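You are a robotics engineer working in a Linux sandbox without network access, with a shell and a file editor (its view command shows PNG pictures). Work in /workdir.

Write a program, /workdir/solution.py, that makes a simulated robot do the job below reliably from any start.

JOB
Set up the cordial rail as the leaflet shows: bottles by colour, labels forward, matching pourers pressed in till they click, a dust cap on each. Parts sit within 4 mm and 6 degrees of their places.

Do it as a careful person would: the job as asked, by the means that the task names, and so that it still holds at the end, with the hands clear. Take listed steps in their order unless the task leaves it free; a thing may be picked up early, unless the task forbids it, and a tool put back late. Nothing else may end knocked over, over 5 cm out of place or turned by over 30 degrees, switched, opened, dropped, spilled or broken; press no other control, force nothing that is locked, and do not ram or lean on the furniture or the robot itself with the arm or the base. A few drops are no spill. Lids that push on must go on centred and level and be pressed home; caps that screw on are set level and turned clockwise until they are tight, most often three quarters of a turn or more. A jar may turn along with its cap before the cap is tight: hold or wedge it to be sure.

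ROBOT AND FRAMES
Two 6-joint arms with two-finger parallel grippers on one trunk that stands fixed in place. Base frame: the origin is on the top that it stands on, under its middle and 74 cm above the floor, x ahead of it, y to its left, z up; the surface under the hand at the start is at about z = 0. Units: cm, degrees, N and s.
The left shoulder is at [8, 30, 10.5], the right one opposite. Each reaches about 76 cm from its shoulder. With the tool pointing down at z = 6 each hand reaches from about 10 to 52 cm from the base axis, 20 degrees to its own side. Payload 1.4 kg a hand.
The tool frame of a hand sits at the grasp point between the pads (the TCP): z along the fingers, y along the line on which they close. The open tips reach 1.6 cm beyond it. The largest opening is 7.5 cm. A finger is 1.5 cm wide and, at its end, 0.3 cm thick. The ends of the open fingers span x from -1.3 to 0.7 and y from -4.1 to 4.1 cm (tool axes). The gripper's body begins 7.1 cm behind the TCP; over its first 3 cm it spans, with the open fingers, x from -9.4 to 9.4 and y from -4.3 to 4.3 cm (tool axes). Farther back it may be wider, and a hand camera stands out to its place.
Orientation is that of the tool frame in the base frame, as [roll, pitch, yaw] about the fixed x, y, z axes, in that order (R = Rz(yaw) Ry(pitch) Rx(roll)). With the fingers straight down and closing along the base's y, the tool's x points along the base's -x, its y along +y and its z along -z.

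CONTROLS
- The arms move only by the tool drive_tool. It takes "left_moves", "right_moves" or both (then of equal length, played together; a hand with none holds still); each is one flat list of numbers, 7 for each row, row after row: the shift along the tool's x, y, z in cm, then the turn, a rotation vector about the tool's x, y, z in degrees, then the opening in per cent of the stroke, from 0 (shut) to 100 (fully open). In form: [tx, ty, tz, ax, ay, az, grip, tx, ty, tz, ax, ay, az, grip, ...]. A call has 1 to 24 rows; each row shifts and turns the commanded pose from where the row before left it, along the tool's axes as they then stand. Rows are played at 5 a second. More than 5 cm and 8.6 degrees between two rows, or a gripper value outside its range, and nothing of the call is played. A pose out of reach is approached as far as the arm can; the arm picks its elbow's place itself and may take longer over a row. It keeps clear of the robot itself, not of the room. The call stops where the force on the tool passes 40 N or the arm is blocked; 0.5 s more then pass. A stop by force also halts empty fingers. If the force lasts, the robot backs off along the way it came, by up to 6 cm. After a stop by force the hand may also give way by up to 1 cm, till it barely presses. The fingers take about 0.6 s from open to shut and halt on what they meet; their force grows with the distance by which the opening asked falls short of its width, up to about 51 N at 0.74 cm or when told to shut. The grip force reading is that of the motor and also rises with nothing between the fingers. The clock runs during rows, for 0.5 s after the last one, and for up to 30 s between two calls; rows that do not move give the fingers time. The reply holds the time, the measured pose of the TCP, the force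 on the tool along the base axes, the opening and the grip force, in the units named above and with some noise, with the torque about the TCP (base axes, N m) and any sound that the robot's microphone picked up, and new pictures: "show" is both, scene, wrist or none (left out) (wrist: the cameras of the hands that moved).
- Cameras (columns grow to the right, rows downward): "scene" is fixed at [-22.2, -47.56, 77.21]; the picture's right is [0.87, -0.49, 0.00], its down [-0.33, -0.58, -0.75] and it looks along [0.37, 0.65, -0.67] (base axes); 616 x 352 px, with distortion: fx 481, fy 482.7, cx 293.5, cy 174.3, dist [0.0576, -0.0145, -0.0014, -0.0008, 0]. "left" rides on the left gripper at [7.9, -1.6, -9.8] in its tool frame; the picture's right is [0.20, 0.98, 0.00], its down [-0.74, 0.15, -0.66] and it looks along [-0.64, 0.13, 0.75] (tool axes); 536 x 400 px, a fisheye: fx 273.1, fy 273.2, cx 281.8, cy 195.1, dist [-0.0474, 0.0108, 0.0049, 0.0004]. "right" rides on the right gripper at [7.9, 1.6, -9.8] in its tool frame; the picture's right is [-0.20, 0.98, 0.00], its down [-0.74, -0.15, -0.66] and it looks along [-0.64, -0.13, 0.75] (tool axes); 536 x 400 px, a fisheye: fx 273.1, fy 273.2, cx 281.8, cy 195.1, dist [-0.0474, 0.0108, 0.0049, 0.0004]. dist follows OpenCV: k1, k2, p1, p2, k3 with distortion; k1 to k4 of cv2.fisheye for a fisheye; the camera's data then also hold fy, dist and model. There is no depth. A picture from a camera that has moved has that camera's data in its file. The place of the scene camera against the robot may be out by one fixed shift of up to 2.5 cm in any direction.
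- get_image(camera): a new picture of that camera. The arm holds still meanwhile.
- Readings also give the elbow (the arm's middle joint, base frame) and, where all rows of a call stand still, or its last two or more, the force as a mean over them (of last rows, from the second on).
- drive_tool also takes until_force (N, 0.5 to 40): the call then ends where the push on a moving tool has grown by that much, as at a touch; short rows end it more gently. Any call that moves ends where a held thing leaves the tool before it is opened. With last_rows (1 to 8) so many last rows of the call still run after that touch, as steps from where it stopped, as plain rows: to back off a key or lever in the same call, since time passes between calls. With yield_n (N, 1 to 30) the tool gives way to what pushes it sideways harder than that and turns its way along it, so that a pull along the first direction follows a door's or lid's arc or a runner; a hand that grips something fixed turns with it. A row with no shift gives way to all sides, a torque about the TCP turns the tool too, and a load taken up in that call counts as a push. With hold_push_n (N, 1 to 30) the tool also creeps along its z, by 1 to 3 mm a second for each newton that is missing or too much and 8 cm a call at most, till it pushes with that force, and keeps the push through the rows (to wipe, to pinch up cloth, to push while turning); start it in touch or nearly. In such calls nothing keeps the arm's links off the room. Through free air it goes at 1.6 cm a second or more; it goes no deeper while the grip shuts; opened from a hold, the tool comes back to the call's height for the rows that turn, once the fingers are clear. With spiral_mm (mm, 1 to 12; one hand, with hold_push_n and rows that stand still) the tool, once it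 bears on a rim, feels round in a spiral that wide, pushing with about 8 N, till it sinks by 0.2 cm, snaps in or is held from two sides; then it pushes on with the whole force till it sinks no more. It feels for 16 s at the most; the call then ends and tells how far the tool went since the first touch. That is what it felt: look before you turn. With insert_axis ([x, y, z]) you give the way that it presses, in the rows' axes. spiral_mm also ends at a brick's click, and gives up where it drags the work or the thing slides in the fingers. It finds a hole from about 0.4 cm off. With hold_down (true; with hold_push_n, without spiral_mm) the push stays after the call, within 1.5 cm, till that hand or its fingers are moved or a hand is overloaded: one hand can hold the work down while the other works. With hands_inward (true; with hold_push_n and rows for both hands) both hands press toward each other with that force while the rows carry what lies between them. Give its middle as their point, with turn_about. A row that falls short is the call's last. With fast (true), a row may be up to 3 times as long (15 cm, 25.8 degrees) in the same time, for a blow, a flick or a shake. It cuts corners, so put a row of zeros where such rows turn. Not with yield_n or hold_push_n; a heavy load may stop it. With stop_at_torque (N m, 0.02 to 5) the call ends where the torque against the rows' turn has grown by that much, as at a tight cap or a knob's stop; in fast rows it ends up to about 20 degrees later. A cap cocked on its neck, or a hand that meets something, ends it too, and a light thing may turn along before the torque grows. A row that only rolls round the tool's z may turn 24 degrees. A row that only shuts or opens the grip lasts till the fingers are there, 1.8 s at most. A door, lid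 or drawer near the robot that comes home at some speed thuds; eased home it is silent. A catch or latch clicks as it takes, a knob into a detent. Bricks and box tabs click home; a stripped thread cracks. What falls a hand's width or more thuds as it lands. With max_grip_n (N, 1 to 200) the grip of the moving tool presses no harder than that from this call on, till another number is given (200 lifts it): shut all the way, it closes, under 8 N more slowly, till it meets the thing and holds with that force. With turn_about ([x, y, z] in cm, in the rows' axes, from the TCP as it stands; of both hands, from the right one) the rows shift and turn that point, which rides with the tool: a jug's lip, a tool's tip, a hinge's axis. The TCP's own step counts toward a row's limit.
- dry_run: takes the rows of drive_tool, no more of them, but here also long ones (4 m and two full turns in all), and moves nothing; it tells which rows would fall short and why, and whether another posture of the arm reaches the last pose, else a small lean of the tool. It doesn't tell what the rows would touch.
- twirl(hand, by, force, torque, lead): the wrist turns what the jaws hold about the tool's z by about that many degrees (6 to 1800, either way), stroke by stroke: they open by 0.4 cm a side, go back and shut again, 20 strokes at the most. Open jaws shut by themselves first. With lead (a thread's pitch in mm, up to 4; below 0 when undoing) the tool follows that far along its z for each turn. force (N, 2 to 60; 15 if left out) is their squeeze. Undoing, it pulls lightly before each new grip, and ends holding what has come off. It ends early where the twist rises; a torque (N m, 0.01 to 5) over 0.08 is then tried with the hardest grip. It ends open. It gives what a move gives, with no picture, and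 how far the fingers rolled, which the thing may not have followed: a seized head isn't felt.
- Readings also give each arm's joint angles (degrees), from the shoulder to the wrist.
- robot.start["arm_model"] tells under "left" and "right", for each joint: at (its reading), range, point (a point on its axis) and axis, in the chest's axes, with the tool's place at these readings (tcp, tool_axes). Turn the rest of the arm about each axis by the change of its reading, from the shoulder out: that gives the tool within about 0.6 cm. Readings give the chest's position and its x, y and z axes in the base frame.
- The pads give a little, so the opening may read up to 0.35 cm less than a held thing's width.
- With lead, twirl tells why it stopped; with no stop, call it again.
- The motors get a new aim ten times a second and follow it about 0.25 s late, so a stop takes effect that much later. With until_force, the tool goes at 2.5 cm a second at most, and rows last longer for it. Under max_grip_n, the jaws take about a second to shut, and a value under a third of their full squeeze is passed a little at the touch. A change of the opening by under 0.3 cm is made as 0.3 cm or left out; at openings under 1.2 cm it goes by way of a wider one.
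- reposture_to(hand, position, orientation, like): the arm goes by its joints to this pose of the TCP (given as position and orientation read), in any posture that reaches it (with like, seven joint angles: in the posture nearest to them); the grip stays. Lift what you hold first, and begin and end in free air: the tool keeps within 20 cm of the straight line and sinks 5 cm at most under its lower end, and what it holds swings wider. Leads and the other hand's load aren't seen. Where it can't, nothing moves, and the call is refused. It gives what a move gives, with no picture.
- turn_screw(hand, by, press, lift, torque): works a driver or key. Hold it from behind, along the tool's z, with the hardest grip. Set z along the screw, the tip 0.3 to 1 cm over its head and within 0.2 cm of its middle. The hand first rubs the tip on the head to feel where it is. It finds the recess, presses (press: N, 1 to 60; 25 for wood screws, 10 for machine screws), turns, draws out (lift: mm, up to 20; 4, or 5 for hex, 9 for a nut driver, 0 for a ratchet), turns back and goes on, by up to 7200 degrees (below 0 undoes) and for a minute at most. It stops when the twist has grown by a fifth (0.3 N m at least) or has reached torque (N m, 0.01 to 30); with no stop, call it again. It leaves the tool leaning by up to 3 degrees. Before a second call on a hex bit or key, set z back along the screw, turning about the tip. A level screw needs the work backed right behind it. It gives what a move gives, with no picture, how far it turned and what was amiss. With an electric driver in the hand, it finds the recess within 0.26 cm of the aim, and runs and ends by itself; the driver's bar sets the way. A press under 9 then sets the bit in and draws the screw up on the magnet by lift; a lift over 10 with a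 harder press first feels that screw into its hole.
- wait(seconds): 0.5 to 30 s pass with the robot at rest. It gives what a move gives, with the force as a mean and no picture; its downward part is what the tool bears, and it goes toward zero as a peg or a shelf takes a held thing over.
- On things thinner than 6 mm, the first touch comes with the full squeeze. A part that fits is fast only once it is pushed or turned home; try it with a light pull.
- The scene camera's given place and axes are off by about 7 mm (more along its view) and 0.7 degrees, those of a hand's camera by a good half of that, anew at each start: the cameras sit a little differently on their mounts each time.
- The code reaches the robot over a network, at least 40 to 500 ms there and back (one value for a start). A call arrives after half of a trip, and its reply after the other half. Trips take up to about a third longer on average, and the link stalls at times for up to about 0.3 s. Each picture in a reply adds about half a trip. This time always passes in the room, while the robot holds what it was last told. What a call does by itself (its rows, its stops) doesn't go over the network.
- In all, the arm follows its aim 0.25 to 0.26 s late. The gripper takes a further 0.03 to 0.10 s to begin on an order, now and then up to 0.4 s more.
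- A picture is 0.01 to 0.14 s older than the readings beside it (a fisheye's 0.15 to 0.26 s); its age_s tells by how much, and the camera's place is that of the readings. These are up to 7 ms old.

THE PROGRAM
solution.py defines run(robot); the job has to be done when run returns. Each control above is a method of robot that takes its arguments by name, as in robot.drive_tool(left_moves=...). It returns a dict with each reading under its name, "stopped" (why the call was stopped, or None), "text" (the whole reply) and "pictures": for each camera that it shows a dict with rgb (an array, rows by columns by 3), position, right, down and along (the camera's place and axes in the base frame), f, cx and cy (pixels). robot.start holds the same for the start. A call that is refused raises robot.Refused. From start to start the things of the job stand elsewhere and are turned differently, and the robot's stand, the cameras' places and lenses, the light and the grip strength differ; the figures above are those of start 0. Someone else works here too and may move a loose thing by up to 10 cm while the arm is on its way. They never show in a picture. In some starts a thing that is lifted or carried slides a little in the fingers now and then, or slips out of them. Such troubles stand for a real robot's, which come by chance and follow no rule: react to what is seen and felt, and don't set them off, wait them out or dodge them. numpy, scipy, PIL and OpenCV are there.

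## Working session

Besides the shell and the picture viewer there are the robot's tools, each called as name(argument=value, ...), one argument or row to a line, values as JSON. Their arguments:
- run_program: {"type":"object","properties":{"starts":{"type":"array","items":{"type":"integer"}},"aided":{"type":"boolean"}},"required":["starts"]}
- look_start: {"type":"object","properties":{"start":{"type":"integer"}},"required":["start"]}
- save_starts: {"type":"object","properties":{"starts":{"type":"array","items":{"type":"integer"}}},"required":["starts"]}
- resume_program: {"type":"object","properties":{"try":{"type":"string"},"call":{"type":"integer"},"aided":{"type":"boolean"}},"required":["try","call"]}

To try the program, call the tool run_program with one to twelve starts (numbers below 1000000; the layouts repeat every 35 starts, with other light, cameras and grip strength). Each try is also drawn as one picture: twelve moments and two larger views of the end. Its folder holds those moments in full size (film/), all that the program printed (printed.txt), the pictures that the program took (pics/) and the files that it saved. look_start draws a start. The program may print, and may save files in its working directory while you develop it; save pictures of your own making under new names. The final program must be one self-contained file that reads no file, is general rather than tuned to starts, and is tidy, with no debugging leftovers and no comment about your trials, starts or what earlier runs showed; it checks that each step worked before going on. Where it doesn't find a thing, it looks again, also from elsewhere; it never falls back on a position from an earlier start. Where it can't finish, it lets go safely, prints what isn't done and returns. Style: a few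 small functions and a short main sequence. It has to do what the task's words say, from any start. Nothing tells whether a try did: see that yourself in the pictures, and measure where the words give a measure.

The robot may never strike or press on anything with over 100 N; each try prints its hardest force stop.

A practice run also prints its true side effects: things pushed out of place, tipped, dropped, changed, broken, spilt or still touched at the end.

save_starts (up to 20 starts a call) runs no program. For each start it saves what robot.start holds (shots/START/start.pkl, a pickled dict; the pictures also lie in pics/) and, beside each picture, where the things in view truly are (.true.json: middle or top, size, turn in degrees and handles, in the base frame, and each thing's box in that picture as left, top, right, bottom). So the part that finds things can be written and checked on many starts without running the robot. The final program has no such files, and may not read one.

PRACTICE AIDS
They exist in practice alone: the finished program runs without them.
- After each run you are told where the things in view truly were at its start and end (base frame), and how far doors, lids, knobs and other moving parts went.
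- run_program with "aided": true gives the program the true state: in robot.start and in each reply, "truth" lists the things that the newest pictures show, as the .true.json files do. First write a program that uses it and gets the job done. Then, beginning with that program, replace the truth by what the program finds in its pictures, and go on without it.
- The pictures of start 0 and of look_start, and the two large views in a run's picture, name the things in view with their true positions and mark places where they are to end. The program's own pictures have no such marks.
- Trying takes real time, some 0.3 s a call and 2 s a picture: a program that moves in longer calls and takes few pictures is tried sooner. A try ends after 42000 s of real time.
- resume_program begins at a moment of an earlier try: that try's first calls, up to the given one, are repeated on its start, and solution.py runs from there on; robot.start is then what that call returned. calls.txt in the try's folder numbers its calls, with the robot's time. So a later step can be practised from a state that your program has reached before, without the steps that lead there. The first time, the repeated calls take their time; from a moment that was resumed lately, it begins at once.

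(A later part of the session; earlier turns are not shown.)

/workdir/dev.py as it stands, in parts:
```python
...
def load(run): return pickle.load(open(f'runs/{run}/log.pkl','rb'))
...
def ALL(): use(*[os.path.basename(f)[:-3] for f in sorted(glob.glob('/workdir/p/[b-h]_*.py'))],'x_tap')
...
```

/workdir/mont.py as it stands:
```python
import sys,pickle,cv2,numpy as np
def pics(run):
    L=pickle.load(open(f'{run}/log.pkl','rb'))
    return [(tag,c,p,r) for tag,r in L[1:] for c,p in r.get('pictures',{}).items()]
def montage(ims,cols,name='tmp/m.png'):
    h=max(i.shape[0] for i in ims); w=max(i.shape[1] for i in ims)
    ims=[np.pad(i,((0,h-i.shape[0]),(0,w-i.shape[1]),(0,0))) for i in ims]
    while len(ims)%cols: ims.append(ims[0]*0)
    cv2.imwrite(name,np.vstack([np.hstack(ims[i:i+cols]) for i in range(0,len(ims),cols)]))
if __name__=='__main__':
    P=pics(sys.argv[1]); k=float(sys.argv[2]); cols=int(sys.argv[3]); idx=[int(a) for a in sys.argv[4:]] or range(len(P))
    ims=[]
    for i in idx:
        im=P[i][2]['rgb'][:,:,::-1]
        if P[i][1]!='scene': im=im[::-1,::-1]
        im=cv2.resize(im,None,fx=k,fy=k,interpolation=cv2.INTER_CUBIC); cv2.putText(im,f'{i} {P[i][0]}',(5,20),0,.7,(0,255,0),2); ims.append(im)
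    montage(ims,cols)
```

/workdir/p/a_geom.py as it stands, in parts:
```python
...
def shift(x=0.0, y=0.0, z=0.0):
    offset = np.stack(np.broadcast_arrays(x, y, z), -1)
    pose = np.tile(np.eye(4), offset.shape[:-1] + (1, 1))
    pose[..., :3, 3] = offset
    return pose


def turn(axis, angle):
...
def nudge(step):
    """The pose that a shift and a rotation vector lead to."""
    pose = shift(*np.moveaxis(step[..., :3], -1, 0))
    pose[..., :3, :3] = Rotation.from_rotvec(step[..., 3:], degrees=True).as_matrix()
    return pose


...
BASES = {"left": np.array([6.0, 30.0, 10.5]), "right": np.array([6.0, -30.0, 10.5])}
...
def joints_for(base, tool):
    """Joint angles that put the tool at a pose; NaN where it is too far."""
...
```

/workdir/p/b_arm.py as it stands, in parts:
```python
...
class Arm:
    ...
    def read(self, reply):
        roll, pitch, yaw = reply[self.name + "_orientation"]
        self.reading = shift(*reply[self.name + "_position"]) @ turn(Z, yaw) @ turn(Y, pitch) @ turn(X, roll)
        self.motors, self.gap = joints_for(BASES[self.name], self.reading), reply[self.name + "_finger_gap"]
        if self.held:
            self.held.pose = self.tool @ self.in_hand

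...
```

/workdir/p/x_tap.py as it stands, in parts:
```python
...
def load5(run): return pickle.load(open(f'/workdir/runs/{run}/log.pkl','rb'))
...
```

```bash
cd /workdir && cat p/g_handle.py p/h_main.py p/x_tap.py p/x_run.py mk.sh n.py
```

```text
# ---------------------------------------------------------------- choosing a grasp

@dataclass
class Grip:
    """How a thing is held: a height on its axis meets a point (x, z) of the pads."""
    height: float
    pad: tuple
    width: float
    opening: float
    force: float
    lift: float
    least_lean: float = 0.0
    weight: float = 0.0


GRIPS = {"bottle": Grip(height=8.8, pad=(-0.3, 0.5), width=5.2, opening=7.0, force=40, lift=5.0, least_lean=30, weight=4.3),
         "pourer": Grip(height=4.3, pad=(-0.15, 0.8), width=0.9, opening=2.6, force=40, lift=4.0),
         "cap": Grip(height=3.7, pad=(-0.15, 0.95), width=1.8, opening=3.6, force=14, lift=6.0),
         "collar": Grip(height=3.4, pad=(0.25, 1.6), width=0.9, opening=3.0, force=6, lift=0.0)}
LEANS, SPINS = np.arange(-130, 131, 10), np.arange(0, 360, 10)
BACK, PRESS_FORCE = shift(z=-5.5), 33


@dataclass(eq=False)
class Place:
    """Where a thing is let go: in or on a seat whose rim it passes so far above, or else on the table."""
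    offset: np.ndarray
    seat: Thing = None
    entry: float = 0.0

    @property
    def pose(self):
        return level(self.seat.pose @ self.offset) if self.seat else self.offset


def holds(grip):
    """Poses of the tool in a thing's frame, by their lean off its axis and their spin about it."""
    return turn(Z, SPINS) @ shift(z=grip.height) @ turn(Y, 180 - LEANS)[:, None] @ shift(-grip.pad[0], 0, -grip.pad[1])


def awkwardness(arm, thing, grip, tools):
    """How bad each pose of the tool is for taking a thing up or setting it down; infinite if it can't be done."""
    there, back, above = (joints_for(arm.base, stage) for stage in (tools, tools @ BACK, shift(z=grip.lift) @ tools))
    leeway = np.min([arm.leeway(joints) for joints in (there, back, above)], 0)
    usable = (leeway > 2) & (np.abs(tools[..., Z, Y]) < 0.45) & (np.abs(there - back).max(-1) < 40)
    solids = arm.bench.solids(thing)
    room = np.min([clearance(arm, joints[usable], solids, gap) - spare for joints, gap, spare in (
        (there, grip.opening, 0), (0.65 * there + 0.35 * back, grip.opening, 0), (back, grip.opening, 0.6), (above, grip.width, 0.6))], 0)
    cost = np.full(usable.shape, np.inf)
    cost[usable] = np.where(room > -0.25, 1.2 / (room.clip(-0.25) + 0.4), np.inf) + 6 / leeway[usable]
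    return cost + 4 * tools[..., Z, Y] ** 2 + np.nan_to_num((there[..., 4] / 70) ** 2 + (there[..., 5] / 150) ** 2)


def hold_costs(bench, thing, pose):
    """The awkwardness of holding a thing at a pose, by arm, lean and spin."""
    grip = GRIPS[thing.kind]
    lean_costs = np.where(np.abs(LEANS) < grip.least_lean, np.inf, ((np.abs(LEANS) - 30) / (30 if thing.kind == "bottle" else 80)) ** 2)
    return np.array([awkwardness(arm, thing, grip, pose @ holds(grip)) for arm in bench.arms]) + lean_costs[:, None]


def label_costs(thing, spins):
    """The cost of setting a thing down turned away from where its label belongs."""
    return (thing.kind == "bottle") * (wrap(spins) != 0) * (3 + np.abs(wrap(spins)) / 40)


def spare_places(bench, thing, count):
    """Free places on the table: a bottle stands there, a pourer lies and a cap does either."""
    radius, places, solids = max(part[2] for part in BULK[thing.kind]), [], bench.solids(thing)
    for x, y, yaw, chance in RANDOM.uniform((8, -70, 0, 0), (50, 70, 360, 1), (1500, 4)):
        point = np.array([x, y, 1])
        if on_table(bench.fixtures["rail"], point, 8) and all(solid.distance(point) > 6.5 for solid in solids):
            standing = thing.kind == "bottle" or (thing.kind == "cap" and chance < 0.5)
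            places.append(Place(shift(x, y) @ turn(Z, yaw) @ (np.eye(4) if standing else shift(-3, 0, radius) @ turn(Y, 90))))
        if len(places) == count:
            break
    return places


def plan_move(bench, thing, place):
    """The cost, arm, hold and place for the next move of a thing: to its place, or to where it can be taken anew."""
    take, give = hold_costs(bench, thing, thing.pose), hold_costs(bench, thing, place.pose)
    give[:, (LEANS < 0) | (LEANS > 110)] = np.inf
    label_unseen = (thing.kind == "bottle") * (np.abs(np.abs(wrap(SPINS + 180)) - LABEL_HALF) > 45)
    options = [(take + label_unseen + (give[:, :, None] + label_costs(thing, SPINS - SPINS[:, None])).min(-1), place)]
    for spare in spare_places(bench, thing, 70) if options[0][0].min() > take.min() + 7 else ():
        rest = hold_costs(bench, thing, spare.pose).min(-1, keepdims=True)
        options.append((take + rest + (rest + give).min() + 4, spare))
    costs, place = min(options, key=lambda option: option[0].min())
    arm, lean, spin = np.unravel_index(costs.argmin(), costs.shape)
    return costs.min(), bench.arms[arm], holds(GRIPS[thing.kind])[lean, spin], place


def plan_press(bench, pourer):
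    """The arm and hold that press on a pourer's collar with the least strain on the wrist."""
    grip, costs = GRIPS["collar"], []
    tools = level(pourer.pose) @ holds(grip)
    for arm in bench.arms:
        joints = joints_for(arm.base, tools)
        strain = np.nan_to_num(spring(joints - arm.offsets, -PRESS_FORCE))
        costs.append(awkwardness(arm, pourer, grip, tools) + ((strain / 8) ** 2).sum(-1) + (2 - arm.leeway(joints + strain)).clip(0))
    if np.isinf(costs).all():
        raise Setback(f"no hand gets at the {pourer.name}")
    arm, lean, spin = np.unravel_index(np.argmin(costs), np.shape(costs))
    return bench.arms[arm], holds(grip)[lean, spin]


# ---------------------------------------------------------------- taking, giving and pressing

PROBES = ((0, 0), (0, -0.3), (0, 0.3), (0.25, 0), (-0.25, 0), (0, -0.6), (0, 0.6))
IN_HAND, LOOSE = np.array([0.4, 0.05, 0.4, 1, 3, 1]), np.array([1, 1, 0.5, 3, 3, 5])


def refit(thing, view, spread=None):
    """Measures a resting thing anew, as the hand that took the picture sees it."""
    bench = view.arm.bench
    solids = bench.solids(thing)
    views = nearest_views([other for other in bench.views[thing.since:] if other is not view], thing.middle, solids, 4) + [view]
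    if thing.kind == "bottle":
        find_label(thing, views, solids)
    shares = fit(thing, views, (FLAT if thing.upright else LYING) if spread is None else spread, solids)
    note("refit", thing, view, shares, likeness(thing, [view], solids))


def refit_held(arm, view):
    solids = arm.bench.solids(arm.held)
    if arm.held.kind == "bottle":
        find_label(arm.held, [view], solids)
        fit(arm.held, [view], (0.3, 0.3, 0.3, 1, 1, 8), solids, arm.held.pose @ shift(z=8))
    shares = fit(arm.held, [view], IN_HAND, solids, arm.tool)
    arm.in_hand = inv(arm.tool) @ arm.held.pose
    note("held", arm.held, view, shares, likeness(arm.held, [view], solids))


def reach_for(arm, thing, grip, hold, spread=None):
    """Brings the open fingers round a thing, measuring it twice on the way."""
    planned, point = (level(thing.pose) if thing.upright else thing.pose) @ hold, apply(thing.pose, grip.height * UP)[0]

    def tool():
        return shift(*apply(thing.pose, grip.height * UP)[0] - point) @ planned

    arm.grip(grip.opening)
    travel(arm, arm.solve(tool() @ BACK))
    refit(thing, look(arm), spread)
    arm.settle(tool() @ BACK, 0.2)
    arm.slide(tool() @ shift(z=-1))
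    refit(thing, look(arm), spread)
    for step in arm.line_to(tool(), 0.4):
        arm.correct(step)
    arm.settle(tool(), tries=4)


def pick(arm, thing, hold):
    grip = GRIPS[thing.kind]
    reach_for(arm, thing, grip, hold)
    arm.grip(0, grip.force)
    note("gripped", thing, None, arm.gap)
    thing.since = len(arm.bench.views)
    if abs(arm.gap - grip.width) > 0.5:
        raise Setback(f"the {thing.name} is not between the fingers")
    in_hand = inv(arm.tool) @ thing.pose
    arm.held, arm.in_hand = thing, shift(y=-apply(in_hand, grip.height * UP)[0, Y]) @ in_hand
    arm.bear(grip.weight)
    arm.slide(shift(z=grip.lift) @ arm.tool)
    note("load", None, None, arm.lead - arm.heading * FRICTION, spring(arm.motors, 1))
    refit_held(arm, look(arm))


def measure(arm, place):
    view = look(arm)
    refit_held(arm, view)
    if place.seat:
        refit(place.seat, view)


def lower(arm, place, aside):
    """Lines the held thing up over its place, so much aside, and lets it down; tells whether it got there."""
    def over(height):
        return shift(z=height) @ place.pose @ aside @ inv(arm.in_hand)

    for height, tolerance in ((place.entry + 0.9, 0.2), (place.entry + 0.35, 0.08)):
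        measure(arm, place)
        for step in arm.line_to(over(height), 0.5):
            arm.correct(step)
        arm.settle(over(height), tolerance)
    note("down", arm.held, look(arm), (arm.held.pose - place.pose)[:3, 3], arm.lead)
    for step in arm.line_to(over(0), 0.35):
        arm.correct(step, cushion=1.15)
        if (arm.tool - step)[Z, 3] > 0.7:
            break
    measure(arm, place)
    note("down", arm.held, None, (arm.held.pose - place.pose)[:3, 3], arm.lead)
    return (arm.held.pose - place.pose)[Z, 3] < 0.55 and norm((arm.held.pose - place.pose)[:2, 3]) < 0.9


def put(arm, place):
    thing, grip = arm.held, GRIPS[arm.held.kind]
    costs = awkwardness(arm, thing, grip, place.pose @ turn(Z, SPINS) @ inv(arm.in_hand)) + label_costs(thing, SPINS)
    if np.isinf(costs).all():
        raise Setback(f"the {thing.name} cannot be set down as it is held")
    spun = turn(Z, SPINS[costs.argmin()])
    travel(arm, arm.solve(shift(z=grip.lift) @ place.pose @ spun @ inv(arm.in_hand)))
    sight = level(inv(arm.in_hand) @ arm.mount)
    for across, along in PROBES:
        if lower(arm, place, spun @ sight @ shift(across, along) @ inv(sight)):
            return
        arm.slide(shift(z=max(0.5, place.entry + 1.2 - (thing.pose - place.pose)[Z, 3])) @ arm.tool)
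    raise Setback(f"the {thing.name} does not go in")


def let_go(arm, thing, grip):
    arm.bear(0)
    arm.held = None
    arm.grip(grip.opening)
    thing.since = len(arm.bench.views)
    refit(thing, look(arm), LOOSE)
    arm.slide(arm.tool @ BACK)
    refit(thing, look(arm), LOOSE)


def press(bench, pourer):
    arm, hold = plan_press(bench, pourer)
    grip = GRIPS["collar"]
    reach_for(arm, pourer, grip, hold, LOOSE)
    arm.grip(1.5)
    for step in arm.line_to(shift(z=-0.5) @ arm.tool, 0.3):
        arm.correct(step, cushion=1.15)
    start = arm.tool
    for force in (1, 2, *range(3, PRESS_FORCE + 1, 3)):
        clicked = arm.bear(-force)
        note("press", pourer, look(arm) if force % 9 == 0 or clicked else None, force, clicked, (arm.tool - start)[:3, 3], arm.aim - arm.motors)
        if clicked:
            break
    let_go(arm, pourer, grip)


# ---------------------------------------------------------------- the job

SURVEY = (((-40, 103, 80, 0, -15), (95, 60, 25, -10, -45, -75)),
          ((-27, 100, 78, 25, -105), (-35, 10, 55, 100, 135)),
          ((-22, 92, 70, -28, 108), (75, 30, -15, -60)))


def rise(arm):
    """Lifts the hand straight up over all that may stand on the table, tilting it outward as far as it must."""
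    start, swing, path = arm.tool, turn(Z, arm.joints[0]), []
    for z in np.arange(start[Z, 3] + 1, 27):
        tools = swing @ turn(Y, -np.arange(60.0)) @ inv(swing) @ start
        tools[:, :3, 3] = *start[:2, 3], z
        joints = joints_for(arm.base, tools)
        path.append(joints[arm.leeway(joints).clip(None, 3).argmax()])
    arm.follow(path, pace=2.0)
    arm.take_command()


def survey(bench):
    for arm in bench.arms:
        rise(arm)
        arm.follow([np.r_[arm.joints[0], PARKED[1:]], mirrored(arm, PARKED)])
    for arm in bench.arms:
        views = []
        for posture, swings in SURVEY:
            for swing in swings:
                arm.follow([mirrored(arm, (swing, *posture))], pace=4.0)
                views.append(look(arm))
        arm.follow([mirrored(arm, PARKED)], pace=4.0)
        arm.tip_pixels = find_fingertips(views)


def take_stock(bench):
    pairs = matches(bench.views)
    calibrate(bench.arms, bench.views, pairs)
    for arm in bench.arms:
        arm.table_colour = table_colour([view for view in bench.views if view.arm is arm])
    plan = Plan(list(bench.views))
    rail = find_rail(plan)
    bench.fixtures = {"rail": rail, "holder": find_holder(plan), "leaflet": find_leaflet(rail, spots(bench.views, pairs))}
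    for kind, colour in [*product(("bottle", "pourer"), range(4)), ("cap", DARK)]:
        bench.things += find_things(plan, kind, colour, 4 if kind == "cap" else 1, bench.fixtures, bench.solids())

import pickle,sys,time,traceback,os
np.set_printoptions(precision=2,suppress=True,linewidth=200)
class Tap:
    def __init__(s,robot):
        global TAP; TAP=s
        s.r=robot; s.start=robot.start; s.Refused=robot.Refused; s.log=[('start',{},s.strip(robot.start))]; s.notes=[]; s.states=[]; s.t0=time.time()
    def strip(s,r):
        return {k:({c:{a:b for a,b in p.items() if a!='rgb'} for c,p in v.items()} if k=='pictures' else v) for k,v in r.items()}
    def __getattr__(s,n):
        def f(**k):
            r=getattr(s.r,n)(**k); s.log.append((n,k,s.strip(r))); return r
        return f
def tdump(t): return t and {k:(v.copy() if isinstance(v,np.ndarray) else v) for k,v in vars(t).items() if not isinstance(v,Thing)}
def note(tag,thing=None,view=None,*a): TAP.notes.append((len(TAP.log)-1,tag,tdump(thing),view and view.arm.bench.views.index(view),a))
_init=View.__init__
def _vinit(s,*a):
    _init(s,*a); s.call=len(TAP.log)-1; s.run=None; s.truth=TAP.log[-1][2].get('truth')
View.__init__=_vinit
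def state(bench,tag=''):
    TAP.states.append(dict(call=len(TAP.log)-1,tag=tag,n=len(bench.views),things=[tdump(t) for t in bench.things],fix=[tdump(t) for t in bench.fixtures.values()],
      extra={k:v for k,v in vars(bench).items() if k not in('arms','views','things','fixtures')},
      arms=[{**{k:v for k,v in vars(a).items() if k not in('robot','bench','held','lens')},'held':a.held and bench.things.index(a.held)} for a in bench.arms]))
    TAP.states[-1]=pickle.loads(pickle.dumps(TAP.states[-1])); note('state',None,None,len(TAP.states)-1,tag,round(time.time()-TAP.t0),round(time.process_time()))
def save(bench):
    V=[dict(arm=v.arm.name,bent=v.bent,gap=v.gap,play=v.play,call=v.call,run=v.run,truth=v.truth) for v in bench.views]
    pickle.dump((TAP.log,TAP.notes,TAP.states,V,{a.name:a.lens for a in bench.arms}),open('log.pkl','wb'))
def restore(robot,S,V,lens):
    robot.start={**robot.start,'pictures':lens}; bench=Bench(robot)
    def th(d): t=Thing.__new__(Thing); vars(t).update(pickle.loads(pickle.dumps(d))); return t
    bench.things=[th(d) for d in S['things']]; bench.fixtures={d['kind']:th(d) for d in S['fix']}; vars(bench).update(S['extra'])
    for a,d in zip(bench.arms,S['arms']): vars(a).update(d); a.held=None if d['held'] is None else bench.things[d['held']]
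    for d in V:
        v=View.__new__(View); vars(v).update(d); v.arm=bench.arms[d['arm']=='right']; v.features=v.tints=None; v.place(v.play); bench.views.append(v)
    return bench
import glob
def load5(run): return pickle.load(open(f'/workdir/runs/{run}/log.pkl','rb'))
def with_pics(run,log,V):
    F={}
    for cam in BASES:
        fs=sorted(glob.glob(f'/workdir/runs/{run}/pics/*_{cam}.png'),key=lambda f:int(os.path.basename(f).split('_')[0]))
        cs=[i for i,l in enumerate(log) if i and cam in l[2].get('pictures',{})]; F[cam]=dict(zip(cs[::-1],fs[::-1]))
    for d in V:
        d['run']=d['run'] or F[d['arm']][d['call']]; d['rgb']=cv2.imread(d['run'])[:,:,::-1].copy()
    return V
def resumed(robot,run,k):
    log,notes,S,V,lens=load5(run); return restore(robot,S[k],with_pics(run,log,V[:S[k]['n']]),lens)
def run(robot):
    robot=Tap(robot); bench=resumed(robot,*RESUME) if RESUME else Bench(robot)
    try:
        if not RESUME: survey(bench)
        bench.things=[]; take_stock(bench); state(bench,'stock')
        get=lambda k,c:[t for t in bench.things if t.kind==k and t.colour==c and (k!='cap' or t.middle[2]<9)][0]
        rail=bench.fixtures['rail']; print(rail.tags)
        for k,c in [('bottle',1),('bottle',3),('bottle',2),('bottle',0),('pourer',0),('cap',0),('pourer',2),('cap',2),('pourer',1),('pourer',3)]:
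            thing=get(k,DARK if k=='cap' else c)
            goal={'bottle':Place(shift(0,POCKETS[c],.5)@turn(Z,180),rail,3),'pourer':Place(shift(z=15.5),get('bottle',c),1),'cap':Place(shift(z=3),get('pourer',c),4.6)}[k]
            for _ in range(2):
                cost,arm,hold,place=plan_move(bench,thing,goal); print(thing.name,round(cost,1),arm.name,round(np.degrees(np.arccos(-hold[2,2]))),place is goal)
                if cost==np.inf: break
                pick(arm,thing,hold); state(bench,'picked'); put(arm,place); let_go(arm,thing,GRIPS[k]); state(bench,'put')
                if place is goal:
                    if k=='pourer': press(bench,thing); state(bench,'pressed')
                    break
    except Exception: print(traceback.format_exc()[-500:])
    finally: state(bench,'end'); save(bench)
#!/bin/bash
# mk.sh [run state] -> practice build
cd /workdir; cat p/[a-h]_*.py p/x_tap.py p/${X:-x_run}.py > solution.py
if [ -n "$1" ]; then echo "RESUME=('$1',$2)" >> solution.py; python3 -c "
import pickle;S=pickle.load(open('runs/$1/log.pkl','rb'))[2][$2];print('resume call',S['call'],S['tag'])"; else echo "RESUME=None" >> solution.py; fi
python3 -c "import ast;ast.parse(open('solution.py').read())"
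exec(open('/workdir/dev.py').read()); ALL()
notes_of(sys.argv[1],*map(int,sys.argv[2:4]),tags=sys.argv[4:] or None)
```

```bash
cd /workdir && cat dev.py tx.py v.py && ls runs && cat runs/014_start2/calls.txt | head -130 | cut -c1-200
```

```text
import pickle,glob,sys,os,time,json
from mont import montage
def use(*parts):
    for n in parts: exec(compile(open(f'/workdir/p/{n}.py').read(),f'p/{n}.py','exec'),globals())
use('a_geom')
np.set_printoptions(precision=2,suppress=True,linewidth=220)
def load(run): return pickle.load(open(f'runs/{run}/log.pkl','rb'))
_P={}
def pic(run,call,cam):
    if (run,cam) not in _P:
        fs=sorted(glob.glob(f'runs/{run}/pics/*_{cam}.png'),key=lambda f:int(os.path.basename(f).split('_')[0]))
        _P[run,cam]=dict(zip([i for i,l in enumerate(load(run)[0]) if cam in l[2].get('pictures',{})],fs))
    return cv2.imread(_P[run,cam][call])[:,:,::-1].copy()
def truth(log):
    T=[]
    for _,_,r in log:
        for t in r.get('truth',[]):
            if 'centre' in t and not any(u['name']==t['name'] and norm(np.subtract(u['centre'],t['centre']))<.8 for u in T): T.append(t)
    return T
def show(ims,cols,k=1,flip=True,labels=None):
    out=[]
    for i,im in enumerate(ims):
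        im=im[:,:,::-1]
        if flip: im=im[::-1,::-1]
        im=cv2.resize(im,None,fx=k,fy=k,interpolation=cv2.INTER_CUBIC if k>1 else cv2.INTER_AREA); cv2.putText(im,str(labels[i] if labels else i),(4,16),0,.5,(0,255,0),1); out.append(im)
    montage(out,cols)
class Fake:
    def __init__(s,run,log):
        s.start=dict(log[0][2]); s.start['pictures']={c:{**p,'rgb':pic(run,0,c)} for c,p in s.start['pictures'].items()}
def survey_views(run):
    log,notes=load(run); R=Fake(run,log); arms={h:Arm(R,h,None) for h in BASES}; V=[]
    for a in arms.values(): a.first_bent=a.bent; a.errors=np.zeros(15)
    for n in notes:
        if n[1]=='view':
            a=arms[n[2]]; a.motors,a.heading,a.gap=n[3:6]; V.append(View(a,pic(run,n[0],n[2])))
    return list(arms.values()),V,truth(log)
S8=[f'008_start{s}' for s in (0,1,2,3,4,5,6,7,8,9,11)]
def calibrated(run,again=False):
    arms,V,T=survey_views(run); f=f'runs/{run}/cal2.pkl'
    for a in arms: a.tip_pixels=find_fingertips([v for v in V if v.arm is a])
    if again or not os.path.exists(f):
        calibrate(arms,V); pickle.dump(([a.errors for a in arms],[v.play for v in V]),open(f,'wb'))
    E,Pl=pickle.load(open(f,'rb'))
    for a,e in zip(arms,E): a.set_errors(e)
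    for v,p in zip(V,Pl): v.place(p)
    return arms,V,T
NAMES={'cherry':0,'red':0,'lemon':1,'yellow':1,'mint':2,'green':2,'violet':3,'purple':3}
def crop(v,at,half,n=240,img=None):
    a=np.array(at)-v.eye; d=norm(a); a=a/d; r=unit(np.cross(a,UP)); dn=np.cross(a,r); f=n/2/half*d
    yy,xx=np.mgrid[:n,:n]; W=a+((xx-n/2)[...,None]*r+(yy-n/2)[...,None]*dn)/f
    u=v.pixels(v.eye+W).astype(np.float32); im=cv2.remap(v.rgb if img is None else img,u,None,cv2.INTER_CUBIC)
    def pr(Y): Y=(np.array(Y)-v.eye)@np.c_[r,dn,a]; return Y[...,:2]/Y[...,2:]*f+n/2
    return im,pr
def dots(im,px,c=(0,255,255),r=1):
    for p in np.reshape(px,(-1,2)):
        if np.isfinite(p).all() and abs(p).max()<5000: cv2.circle(im,(int(p[0]*16),int(p[1]*16)),int(r*16),c,-1,cv2.LINE_AA,4)
def side(v,at,zr,half=4,k=40,step=1):
    at=np.array([at[0],at[1],0.]); r=unit(np.cross(at-v.eye,UP)); xs=np.arange(-half,half,1/k); zs=np.arange(zr[1],zr[0],-1/k)
    im=cv2.remap(v.rgb,v.pixels(at+xs[None,:,None]*r+zs[:,None,None]*UP).astype(np.float32),None,cv2.INTER_CUBIC)
    for z in np.arange(np.ceil(zr[0]),zr[1],step):
        cv2.putText(im,f'{z:g}',(0,int((zr[1]-z)*k)+3),0,.4,(0,0,255),1)
        for x in np.arange(-half+1,half,step): dots(im,np.array([(x+half)*k,(zr[1]-z)*k]))
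    return im
def xyz(T): return np.r_[T[:3,3],angle_of(T[1,0],T[0,0])]
def true_things(T):
    out=[]
    for t in T:
        w=t['name'].split(); k=w[-1]
        if k in BULK:
            th=Thing(k,shift(*t['centre'])@turn(Z,t['yaw'])@turn(Y,t['tilt'] if t['tilt']>30 else 0)@shift(z=-BULK[k][-1][1]/2),NAMES.get(w[0],DARK)); th.t=t; out.append(th)
    return out
def versus(th,TT):
    u=min([u for u in TT if u.name==th.name],key=lambda u:norm(u.middle-th.middle)); c=u.pose[:3,2]@th.pose[:3,2]
    return u,th.middle-u.middle,np.degrees(np.arccos(np.clip(abs(c) if th.kind=='cap' else c,-1,1)))
def draw(th,v,half=6,n=200,txt=''):
    im,pr=crop(v,th.middle if th.kind in BULK else th.pose[:3,3],half,n); dots(im,pr(apply(th.pose,outline(th,v.eye)[0])),r=.5); cv2.putText(im,txt,(4,n-6),0,.45,(255,0,0),1); return im
def ALL(): use(*[os.path.basename(f)[:-3] for f in sorted(glob.glob('/workdir/p/[b-h]_*.py'))],'x_tap')
def mkthing(d): t=Thing.__new__(Thing); vars(t).update(pickle.loads(pickle.dumps(d))); return t
def opened(run,k=-1):
    log,notes,S,V,lens=load5(run); R=type('R',(),{})(); R.start=log[0][2]; R.Refused=Exception
    return restore(Tap(R),S[k],with_pics(run,log,V if k==-1 else V[:S[k]['n']]),lens),log,notes
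def fm(x): return f'{x:.2f}' if isinstance(x,float) else str(x)
def notes_of(run,lo=0,hi=9999,tags=None):
    B,log,notes=opened(run)
    for c,tag,d,vi,a in notes:
        if lo<=c<=hi and (not tags or tag in tags):
            s=f'{c} {tag} '+(mkthing(d).name if d else '')+(f' v{vi}' if vi is not None else '')+' '+' '.join(map(fm,a))
            if vi is not None and d and B.views[vi].truth:
                try: u,e,an=versus(mkthing(d),true_things(B.views[vi].truth)); s+=f" | true {u.t['centre']} t{u.t['tilt']} y{u.t['yaw']:.0f} err {e} tilt {np.degrees(np.arccos(min(1,d['pose'][2,2]))):.1f}"
                except ValueError: pass
            print(s)
    return B,log,notes
def full(run,vis,k=1.15,cols=3):
    B,log,notes=opened(run); M={vi:cv2.resize(B.views[vi].rgb,None,fx=k,fy=k,interpolation=cv2.INTER_CUBIC) for vi in vis}
    for c,tag,d,vi,a in notes:
        if vi in vis and d: t=mkthing(d); v=B.views[vi]; dots(M[vi],(v.pixels(apply(t.pose,outline(t,v.eye)[0]))+.5)*k-.5,r=.6)
    show(list(M.values()),cols,labels=vis)
exec(open('/workdir/dev.py').read()); ALL()
log=load5(sys.argv[1])[0]; lo,hi=map(int,sys.argv[2:4])
for i,(n,k,r) in enumerate(log):
    if i and n!='get_image':
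        x=[l for l in r['text'].split('\n') if l.split(':')[0] not in r]; ks=[f'{q}={r[q]}' for q in r if not q.startswith(('left','right','chest','time','text','pictures','truth')) and r[q]]
        h='left' if 'left_moves' in k else 'right'
        if lo<=i<=hi: print(i,n,r[h+'_joint angles'],r[h+'_position'],r[h+'_force'],r[h+'_finger_gap'],x,ks)
        elif (x or ks) and n=='drive_tool': print(i,x,ks)
exec(open('/workdir/dev.py').read()); ALL()
full(sys.argv[1],list(map(int,sys.argv[2:])),1)
003_start33
004_start2
005_start2
006_start2
006_start37
006_start72
007_start2
008_start0
008_start1
008_start10
008_start11
008_start2
008_start3
008_start4
008_start5
008_start6
008_start7
008_start8
008_start9
009_start5
009_start7
010_start2
010_start4
011_start2
012_start2
013_start2
014_start2
1 3.9 s drive_tool
2 4.8 s reposture_to
3 10.3 s drive_tool
4 11.2 s drive_tool
5 15.0 s drive_tool
6 15.9 s reposture_to
7 21.4 s drive_tool
8 22.3 s drive_tool
9 25.7 s drive_tool
10 25.9 s get_image
11 28.7 s drive_tool
12 28.8 s get_image
13 31.8 s drive_tool
14 32.0 s get_image
15 34.8 s drive_tool
16 35.0 s get_image
17 37.7 s drive_tool
18 37.9 s get_image
19 40.6 s drive_tool
20 40.8 s get_image
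21 45.8 s drive_tool
22 46.0 s get_image
23 49.3 s drive_tool
24 49.5 s get_image
25 52.9 s drive_tool
26 53.1 s get_image
27 56.4 s drive_tool
28 56.6 s get_image
29 59.6 s drive_tool
30 59.8 s get_image
31 65.5 s drive_tool
32 69.1 s drive_tool
33 69.3 s get_image
34 72.9 s drive_tool
35 73.0 s get_image
36 76.7 s drive_tool
37 76.8 s get_image
38 80.4 s drive_tool
39 80.5 s get_image
40 86.1 s drive_tool
41 88.6 s drive_tool
42 92.3 s drive_tool
43 92.5 s get_image
44 95.3 s drive_tool
45 95.5 s get_image
46 98.2 s drive_tool
47 98.4 s get_image
48 101.2 s drive_tool
49 101.3 s get_image
50 104.3 s drive_tool
51 104.5 s get_image
52 107.3 s drive_tool
53 107.4 s get_image
54 112.4 s drive_tool
55 112.6 s get_image
56 116.0 s drive_tool
57 116.2 s get_image
58 119.5 s drive_tool
59 119.7 s get_image
60 123.1 s drive_tool
61 123.3 s get_image
62 126.2 s drive_tool
63 126.4 s get_image
64 132.1 s drive_tool
65 135.8 s drive_tool
66 135.9 s get_image
67 139.5 s drive_tool
68 139.7 s get_image
69 143.2 s drive_tool
70 143.4 s get_image
71 147.1 s drive_tool
72 147.3 s get_image
73 152.8 s drive_tool
74 155.1 s drive_tool
75 185.5 s drive_tool
76 191.1 s drive_tool
77 193.6 s drive_tool
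78 193.8 s get_image
79 196.8 s drive_tool
80 197.0 s get_image
81 198.7 s drive_tool
82 200.1 s drive_tool
83 201.3 s drive_tool
84 202.6 s drive_tool
85 203.9 s drive_tool
86 205.2 s drive_tool
87 206.5 s drive_tool
88 208.8 s drive_tool
89 210.2 s drive_tool
90 213.2 s drive_tool
91 213.4 s get_image
92 217.2 s drive_tool
93 217.4 s get_image
94 219.1 s drive_tool
95 220.3 s drive_tool
96 221.6 s drive_tool
97 221.8 s get_image
98 223.5 s drive_tool
99 224.8 s drive_tool
100 226.1 s drive_tool
101 227.3 s drive_tool
102 227.5 s get_image
103 228.9 s drive_tool
104 230.2 s drive_tool
105 231.5 s drive_tool
106 232.8 s drive_tool
107 234.0 s drive_tool
108 235.3 s drive_tool
109 236.6 s drive_tool
110 237.9 s drive_tool
111 239.2 s drive_tool
112 240.5 s drive_tool
113 240.7 s get_image
114 242.6 s drive_tool
115 244.3 s drive_tool
116 244.4 s get_image
117 247.7 s drive_tool
118 247.9 s get_image
119 249.7 s drive_tool
120 255.4 s drive_tool
121 256.3 s drive_tool
122 256.5 s get_image
123 258.1 s drive_tool
124 260.8 s drive_tool
125 261.0 s get_image
126 262.6 s drive_tool
127 263.9 s drive_tool
128 265.2 s drive_tool
129 266.5 s drive_tool
130 267.8 s drive_tool
```

```bash
cd /workdir && cat > tmp/leads.py <<'EOF'
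exec(open('/workdir/dev.py').read()); ALL()
def pose(r,h):
    ro,p,y=r[h+'_orientation']; return shift(*r[h+'_position'])@turn(Z,y)@turn(Y,p)@turn(X,ro)
def leads(logs,h,lo=0,hi=9999):
    C=pose(logs[0][2],h)
    for i,(n,k,r) in enumerate(logs):
        if n=='reposture_to' and k['hand']==h:
            C=pose({h+'_orientation':k['orientation'],h+'_position':k['position']},h)
        elif n=='drive_tool' and h+'_moves' in k:
            R=np.reshape(k[h+'_moves'],(-1,7))
            for row in R: C=C@nudge(row[:6])
            if r['stopped']: C=pose(r,h)
        else: continue
        q=joints_for(BASES[h],pose(r,h))
        if lo<=i<=hi: print(i,n[:5],len(R) if n[0]=='d' else '',q.round(0),joints_for(BASES[h],C)-q,r['stopped'] or '')
if __name__=='__main__':
    L=load5('010_start2')[0][:75]; 
    for r in sys.argv[4:]: L=L+load5(r)[0][1:]
    print(len(L)); leads(L,sys.argv[1],int(sys.argv[2]),int(sys.argv[3]))
EOF
for r in 010 011 012 013 014; do wc -l runs/${r}_start2/calls.txt; python3 -c "
import pickle;print(len(pickle.load(open('runs/${r}_start2/log.pkl','rb'))[0]))"; done; python3 tmp/leads.py right 0 300 014_start2
```

```text
75 runs/010_start2/calls.txt
76
312 runs/011_start2/calls.txt
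239
176 runs/012_start2/calls.txt
103
253 runs/013_start2/calls.txt
180
352 runs/014_start2/calls.txt
279
353
5 drive 16 [ 1.  9. 60. 84. -1.  1.] [-0.   -1.25 -0.71 -0.98 -0.04 -0.01] 
6 repos  [ 1.  9. 60. 84. -1.  1.] [-0.02  0.07 -0.24  0.07 -0.01 -0.02] 
7 drive 24 [-60. -31.  80.  58.   0.  -1.] [-0.33 -0.31  0.27  0.18  0.67  0.59] 
8 drive 1 [-60. -31.  80.  58.   0.  -1.] [-0.25 -0.32  0.27  0.18  0.65  0.55] 
42 drive 15 [-94. -40. 103.  80.   1.  15.] [-1.11 -0.28  0.79  0.71 -0.44  0.26] 
44 drive 10 [-60. -40. 103.  81.  -0.  15.] [ 0.31  0.32  0.48 -0.99 -0.58 -0.65] 
46 drive 10 [-25. -40. 103.  80.  -1.  15.] [ 0.81 -0.23 -0.93 -0.9  -0.23 -0.34] 
48 drive 10 [ 10. -39. 103.  79.   1.  14.] [ 0.81  0.27 -0.84 -0.68 -0.2  -0.2 ] 
50 drive 11 [ 46. -40. 103.  78.   0.  16.] [-0.16 -0.25 -0.64  0.22 -0.79 -0.87] 
52 drive 10 [ 75. -39. 102.  79.  -0.  15.] [ 0.54  0.25 -0.6   0.91 -0.49 -0.49] 
54 drive 21 [ 35. -27. 100.  77. -25. 105.] [-0.44  0.33 -1.13 -0.68 -0.91  0.86] 
56 drive 13 [-10. -27. 100.  78. -26. 105.] [-0.25 -0.38 -0.79 -0.8   0.12  0.64] 
58 drive 13 [-55. -27.  98.  78. -25. 105.] [-0.05 -0.52  0.14 -0.89  0.6   0.76] 
60 drive 13 [-100.  -28.  100.   77.  -25.  105.] [-0.12 -0.22  0.39  0.06 -0.74  0.79] 
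62 drive 11 [-135.  -27.  100.   77.  -25.  106.] [-0.58  0.22 -0.99  0.97 -0.9  -0.59] 
64 drive 24 [-97. -24.  95.  72.   9. -30.] [ 0.6   0.43 -1.06 -0.88  1.1  -1.36] 
65 drive 15 [ -75.  -22.   92.   70.   28. -108.] [ 0.32  0.24 -0.84 -0.9   0.79 -1.11] 
67 drive 14 [ -30.  -22.   92.   69.   29. -108.] [ 0.29 -0.31 -1.07 -0.61 -0.02 -0.59] 
69 drive 14 [  15.  -22.   91.   70.   28. -107.] [ 0.46 -0.64 -0.33  0.56 -0.43 -0.06] 
71 drive 14 [  60.  -22.   92.   70.   28. -108.] [ 0.6  -0.56  0.75 -0.81  0.6  -0.51] 
73 drive 24 [-34. -29.  83.  62.   6. -25.] [-0.65 -0.26 -1.17 -1.16 -0.92  1.96] 
74 drive 8 [-60. -31.  80.  60.  -1.   0.] [-0.22 -0.02 -1.1  -0.88 -0.25  0.7 ] 
170 drive 4 [-60. -31.  80.  60.  -0.   1.] [-0.37 -0.01 -1.07 -0.91 -0.43  0.3 ] 
174 drive 24 [37. -7. 87. 33. -1.  4.] [ 0.49  0.66  0.89 -1.37 -0.45 -0.42] 
175 drive 18 [79. 36. 74.  4. -2. -3.] [ 0.29  1.08 -1.08 -1.32 -0.49 -0.51] 
177 drive 3 [79. 37. 73.  4. -2. -3.] [ 0.42  1.32 -1.36  1.23  0.49  0.46] 
178 drive 10 [79. 47. 59.  7. -2. -3.] [ 0.47  1.64 -1.72  1.32  0.43  0.42] 
180 drive 3 [80. 48. 59.  7. -1. -2.] [ 0.38  1.76 -2.18  1.79  0.24  0.34] 
181 drive 3 [80. 50. 56.  9. -1. -2.] [ 0.42  1.23 -0.85  0.92  0.33  0.36] 
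182 drive 3 [80. 50. 56.  9. -1. -2.] [ 0.59  1.8   1.29 -1.87  0.35  0.36] 
183 drive 3 [80. 51. 53.  9. -2. -3.] [ 0.59  1.59  1.02 -2.74  0.46  0.46] 
184 drive 3 [80. 51. 53.  9. -2. -3.] [ 0.6   1.52  2.8  -2.26  0.53  0.42] 
185 drive 3 [80. 51. 53.  9. -1. -3.] [ 0.59 -0.74  4.23 -2.49  0.48  0.42] 
186 drive 3 [80. 51. 54.  9. -1. -3.] [ 0.56 -0.68  3.16 -2.24  0.44  0.44] 
187 drive 3 [80. 51. 54.  9. -1. -3.] [ 0.55 -0.71  3.21 -2.26  0.42  0.44] 
188 drive 4 [80. 51. 54.  9. -1. -3.] [ 0.56 -0.73  3.27 -2.29  0.33  0.44] 
189 drive 4 [80. 51. 54.  8. -1. -3.] [ 0.54 -2.7   1.93 -7.1   0.01  0.36] 
190 drive 11 [80. 53. 34. 24. -1. -2.] [ 0.44 -1.81  3.2  -7.05  0.38  0.3 ] 
192 drive 24 [ 65.  -4. 114.  13.  42.  26.] [-0.07  0.52  1.55 -7.41  2.51 -0.73] 
193 drive 4 [ 61.  -2. 116.   8.  42.  25.] [-0.2   0.61  1.37 -6.48  2.48 -0.88] 
195 drive 3 [ 61.  -2. 116.   8.  42.  25.] [-0.24  0.32  1.32 -6.41  2.48 -0.71] 
196 drive 3 [ 61.  -2. 116.   7.  43.  25.] [-0.24  0.41  1.63 -6.79  2.4  -0.81] 
197 drive 3 [ 61.  -2. 117.   6.  43.  25.] [-0.32  0.62  1.39 -6.53  2.34 -0.94] 
198 drive 3 [ 61.  -1. 118.   5.  43.  25.] [-0.21  0.76  1.45 -6.64  2.41 -0.86] 
199 drive 3 [ 61.  -1. 118.   4.  43.  25.] [-0.11  0.71  1.31 -6.34  2.58 -0.77] 
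200 drive 3 [ 61.   0. 119.   3.  43.  25.] [ 0.13  0.54  1.42 -6.4   2.4  -0.81] 
201 drive 3 [ 61.  -1. 119.   3.  43.  25.] [ 0.31 -1.64  1.43 -6.4   2.17 -0.82] 
202 drive 3 [ 61.  -0. 119.   3.  43.  25.] [ 0.35 -0.15  1.39 -6.32  0.46 -0.83] 
203 drive 3 [ 61.  -0. 119.   3.  43.  25.] [ 0.41  0.16  1.34 -6.31  0.45 -0.9 ] 
205 drive 3 [ 61.  -0. 119.   3.  43.  24.] [ 0.64  0.56  0.91 -5.73  0.83 -0.6 ] 
206 drive 3 [ 62.   0. 119.   3.  43.  25.] [ 0.47  0.55  1.05 -5.99  2.16  0.36] 
207 drive 3 [ 61.   0. 119.   3.  43.  25.] [ 0.53  0.64  0.96 -5.82  2.6   0.38] 
208 drive 3 [ 61.   0. 119.   3.  43.  25.] [ 0.54  0.61  1.04 -5.91  2.64  0.33] 
210 drive 3 [ 61.   0. 119.   3.  43.  26.] [ 0.55  0.26  0.71 -5.82  2.47  0.11] 
211 drive 3 [ 61.   0. 119.   3.  43.  26.] [ 0.35  0.47  1.31 -6.33  2.42  0.1 ] 
213 drive 6 [ 61.  -1. 116.   7.  44.  26.] [ 0.41 -1.82 -0.43 -4.68  2.09  0.06] 
215 drive 3 [ 61.  -1. 116.   6.  43.  26.] [-0.16 -0.08 -0.01 -5.23  0.84 -0.77] 
216 drive 3 [ 61.  -1. 116.   6.  42.  26.] [-0.19  0.48  0.93 -6.57  1.15 -0.93] 
217 drive 3 [ 60.   0. 117.   5.  42.  25.] [-0.38  0.48  1.63 -6.8   1.1  -1.07] 
218 drive 3 [ 60.  -0. 118.   4.  42.  24.] [-0.14  0.73  1.08 -6.21  0.9  -0.8 ] 
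219 drive 3 [ 60.   0. 118.   4.  42.  24.] [ 0.25  0.6   1.25 -6.3   1.93 -0.98] 
220 drive 3 [ 60.   0. 118.   4.  42.  24.] [ 0.41  0.6   1.23 -6.25  1.99 -0.96] 
221 drive 3 [ 60.   0. 118.   4.  42.  24.] [ 0.57  0.57  1.12 -6.08  2.13 -0.87] 
223 drive 3 [ 61.   1. 119.   3.  43.  24.] [ 0.45  0.62  1.25 -6.03  2.08 -0.91] 
224 drive 3 [ 61.   1. 119.   3.  42.  24.] [-0.03  0.43  1.27 -6.05  2.17 -0.73] 
225 drive 3 [ 60.   0. 119.   3.  43.  24.] [-0.23 -1.68  1.16 -5.86  2.12  0.51] 
226 drive 3 [ 60.   0. 119.   3.  42.  25.] [-0.16 -0.15  1.12 -5.99  2.3   0.2 ] 
227 drive 3 [ 60.   0. 119.   3.  43.  25.] [-0.19  0.07  1.21 -6.13  2.21  0.1 ] 
228 drive 3 [ 60.   0. 119.   3.  42.  25.] [-0.15  0.32  1.16 -6.03  2.32 -0.76] 
229 drive 3 [ 60.   1. 119.   3.  43.  25.] [-0.17  0.47  1.11 -5.93  2.33 -0.95] 
230 drive 3 [ 60.   1. 119.   3.  43.  25.] [-0.16  0.6   1.01 -5.82  2.31 -1.03] 
231 drive 3 [ 60.   1. 119.   3.  43.  25.] [-0.21  0.54  1.15 -6.    2.2  -1.17] 
233 drive 3 [ 60.   1. 119.   3.  43.  25.] [-0.18  0.19  0.75 -5.6   2.23 -1.14] 
234 drive 3 [ 60.   1. 119.   3.  43.  24.] [-0.21  0.41  1.41 -6.64  2.08 -1.07] 
235 drive 3 [ 61.   1. 119.   3.  43.  25.] [-0.27  0.59  1.71 -7.04  2.01 -1.12] 
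237 drive 6 [ 60.  -0. 116.   6.  43.  24.] [-0.05 -1.68 -1.16 -4.    2.18 -0.37] 
239 drive 3 [ 60.  -1. 116.   6.  43.  24.] [ 0.21 -1.71  0.6  -5.48  2.14 -0.38] 
240 drive 3 [ 61.  -1. 117.   5.  43.  24.] [ 0.46 -0.16  1.29 -6.32  2.18 -0.5 ] 
241 drive 3 [ 61.  -1. 118.   5.  43.  24.] [ 0.63  0.02  1.28 -6.61  2.12 -0.71] 
242 drive 3 [ 61.  -1. 118.   5.  42.  24.] [ 0.64  0.23  1.23 -6.38  1.05 -0.8 ] 
244 drive 3 [ 61.  -1. 118.   5.  42.  24.] [ 0.56  0.41  1.21 -6.2   2.16 -0.88] 
245 drive 3 [ 62.  -0. 119.   4.  43.  24.] [ 0.4   0.56  1.49 -6.5   2.15 -0.93] 
246 drive 3 [ 61.  -0. 119.   4.  43.  24.] [ 0.    0.46  1.36 -6.18  2.01 -0.93] 
247 drive 3 [ 61.  -0. 119.   4.  43.  24.] [-0.29 -1.94  1.47 -6.31  2.   -0.85] 
248 drive 3 [ 61.  -0. 119.   4.  43.  24.] [-0.18 -1.85  1.5  -6.31  1.97 -0.88] 
249 drive 3 [ 61.  -0. 119.   4.  43.  24.] [ 0.09 -0.32  1.28 -6.19  1.96 -0.93] 
250 drive 3 [ 62.  -0. 119.   4.  43.  24.] [ 0.32 -0.2   1.3  -6.09  0.7  -0.86] 
251 drive 3 [ 62.  -0. 119.   4.  43.  24.] [ 0.4  -0.05  1.24 -6.04  0.78 -0.83] 
252 drive 3 [ 62.  -0. 119.   4.  43.  24.] [ 0.48  0.07  1.25 -6.04  0.76 -0.76] 
253 drive 3 [ 62.  -0. 119.   4.  43.  24.] [ 0.54  0.18  1.3  -6.07  0.76 -0.81] 
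255 drive 3 [ 62.  -0. 119.   4.  43.  24.] [ 0.44  0.12  0.51 -5.42  0.75 -0.81] 
256 drive 3 [ 61.  -0. 119.   4.  42.  24.] [ 0.03  0.46  0.95 -6.21  1.23 -0.73] 
257 drive 3 [ 61.  -0. 119.   3.  42.  24.] [-0.13  0.58  1.33 -6.44  2.36 -0.65] 
259 drive 6 [ 61.  -1. 117.   5.  42.  24.] [-0.22 -1.73 -0.99 -4.27  2.04 -0.52] 
261 drive 3 [ 61.  -1. 117.   5.  42.  24.] [-0.25 -0.06 -0.15 -5.22  2.   -0.56] 
262 drive 3 [ 61.  -1. 117.   5.  42.  24.] [-0.25  0.58  0.66 -6.68  1.99 -0.69] 
263 drive 3 [ 61.   0. 118.   4.  42.  24.] [-0.27  0.67  1.32 -6.29  0.79 -0.75] 
265 drive 3 [ 61.   0. 118.   4.  42.  24.] [ 0.1   0.69  1.24 -6.17  0.71 -0.85] 
266 drive 3 [ 61.   0. 118.   4.  42.  24.] [ 0.31  0.61  1.38 -6.53  0.69 -0.86] 
267 drive 3 [ 61.   0. 118.   4.  42.  24.] [ 0.41  0.6   1.4  -6.52  0.69 -0.86] 
268 drive 3 [ 61.   0. 118.   4.  42.  24.] [ 0.5   0.49  1.5  -6.63  0.73 -0.91] 
269 drive 3 [ 61.   0. 118.   4.  42.  24.] [ 0.58 -1.97  1.61 -6.6   0.62 -0.77] 
270 drive 3 [ 61.   0. 118.   3.  42.  24.] [ 0.48 -1.75  1.47 -6.34  0.66 -0.68] 
271 drive 3 [ 61.   0. 119.   3.  42.  24.] [ 0.51 -0.22  1.1  -6.17  0.76 -0.8 ] 
272 drive 3 [ 61.   0. 119.   3.  42.  24.] [ 0.49 -0.01  1.12 -6.12  0.84 -0.82] 
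273 drive 3 [ 61.   0. 119.   3.  42.  24.] [ 0.52  0.18  1.15 -6.25  2.13 -0.77] 
274 drive 3 [ 61.   0. 119.   3.  42.  24.] [ 0.52  0.35  1.11 -6.22  2.38 -0.74] 
276 drive 3 [ 61.   0. 119.   3.  42.  24.] [ 0.53  0.16  0.52 -5.58  2.29 -0.76] 
277 drive 3 [ 61.   0. 119.   3.  42.  24.] [ 0.53  0.4   1.06 -6.39  2.3  -0.77] 
278 drive 3 [ 61.   0. 119.   3.  42.  24.] [ 0.46  0.55  1.57 -7.15  2.14 -0.82] 
280 drive 6 [ 61.  -1. 116.   6.  42.  24.] [ 0.42 -1.8  -0.79 -4.65  2.13 -0.52] 
282 drive 3 [ 61.  -1. 116.   6.  42.  24.] [-0.12 -1.78  0.44 -5.84  2.15 -0.54] 
283 drive 3 [ 60.  -1. 117.   6.  42.  24.] [-0.29 -0.24  1.49 -6.46  0.65 -0.72] 
284 drive 3 [ 60.  -1. 118.   5.  41.  24.] [-0.26  0.05  1.44 -6.73  0.79 -1.07] 
285 drive 3 [ 60.  -1. 119.   4.  41.  23.] [-0.11  0.3   1.28 -6.26  1.07 -0.7 ] 
287 drive 3 [ 60.  -1. 119.   4.  41.  23.] [ 0.25  0.45  1.13 -5.84  2.11 -0.69] 
288 drive 3 [ 60.  -1. 119.   4.  42.  24.] [ 0.64  0.53  1.5  -6.73  2.35  0.25] 
289 drive 3 [ 61.  -1. 119.   4.  42.  24.] [ 0.67  0.53  1.43 -6.52  2.35  0.05] 
290 drive 3 [ 61.  -0. 119.   3.  42.  24.] [ 0.62  0.53  1.37 -6.4   2.22 -0.7 ] 
291 drive 3 [ 61.  -0. 120.   3.  42.  24.] [ 0.61  0.51  1.16 -6.13  2.28 -0.78] 
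292 drive 3 [ 61.  -0. 120.   3.  42.  24.] [ 0.61  0.5   1.17 -6.14  2.28 -0.87] 
293 drive 3 [ 61.  -0. 120.   3.  42.  24.] [ 0.61  0.51  1.16 -6.13  2.29 -0.94] 
294 drive 3 [ 61.  -0. 120.   3.  42.  24.] [ 0.61  0.51  1.17 -6.13  2.28 -1.03] 
295 drive 3 [ 61.  -0. 120.   3.  42.  24.] [ 0.61  0.5   1.17 -6.14  2.28 -1.11] 
296 drive 3 [ 61.  -0. 120.   3.  42.  24.] [ 0.59  0.48  1.19 -6.17  2.23 -1.02] 
298 drive 3 [ 61.  -0. 120.   3.  42.  24.] [ 0.63  0.21  0.37 -5.17  2.23 -0.92] 
299 drive 3 [ 61.  -0. 120.   3.  42.  24.] [ 0.45  0.43  0.99 -6.16  2.31 -0.95] 
300 drive 3 [ 61.  -0. 120.   3.  42.  24.] [ 0.42  0.59  1.48 -6.88  2.21 -0.95] 
```

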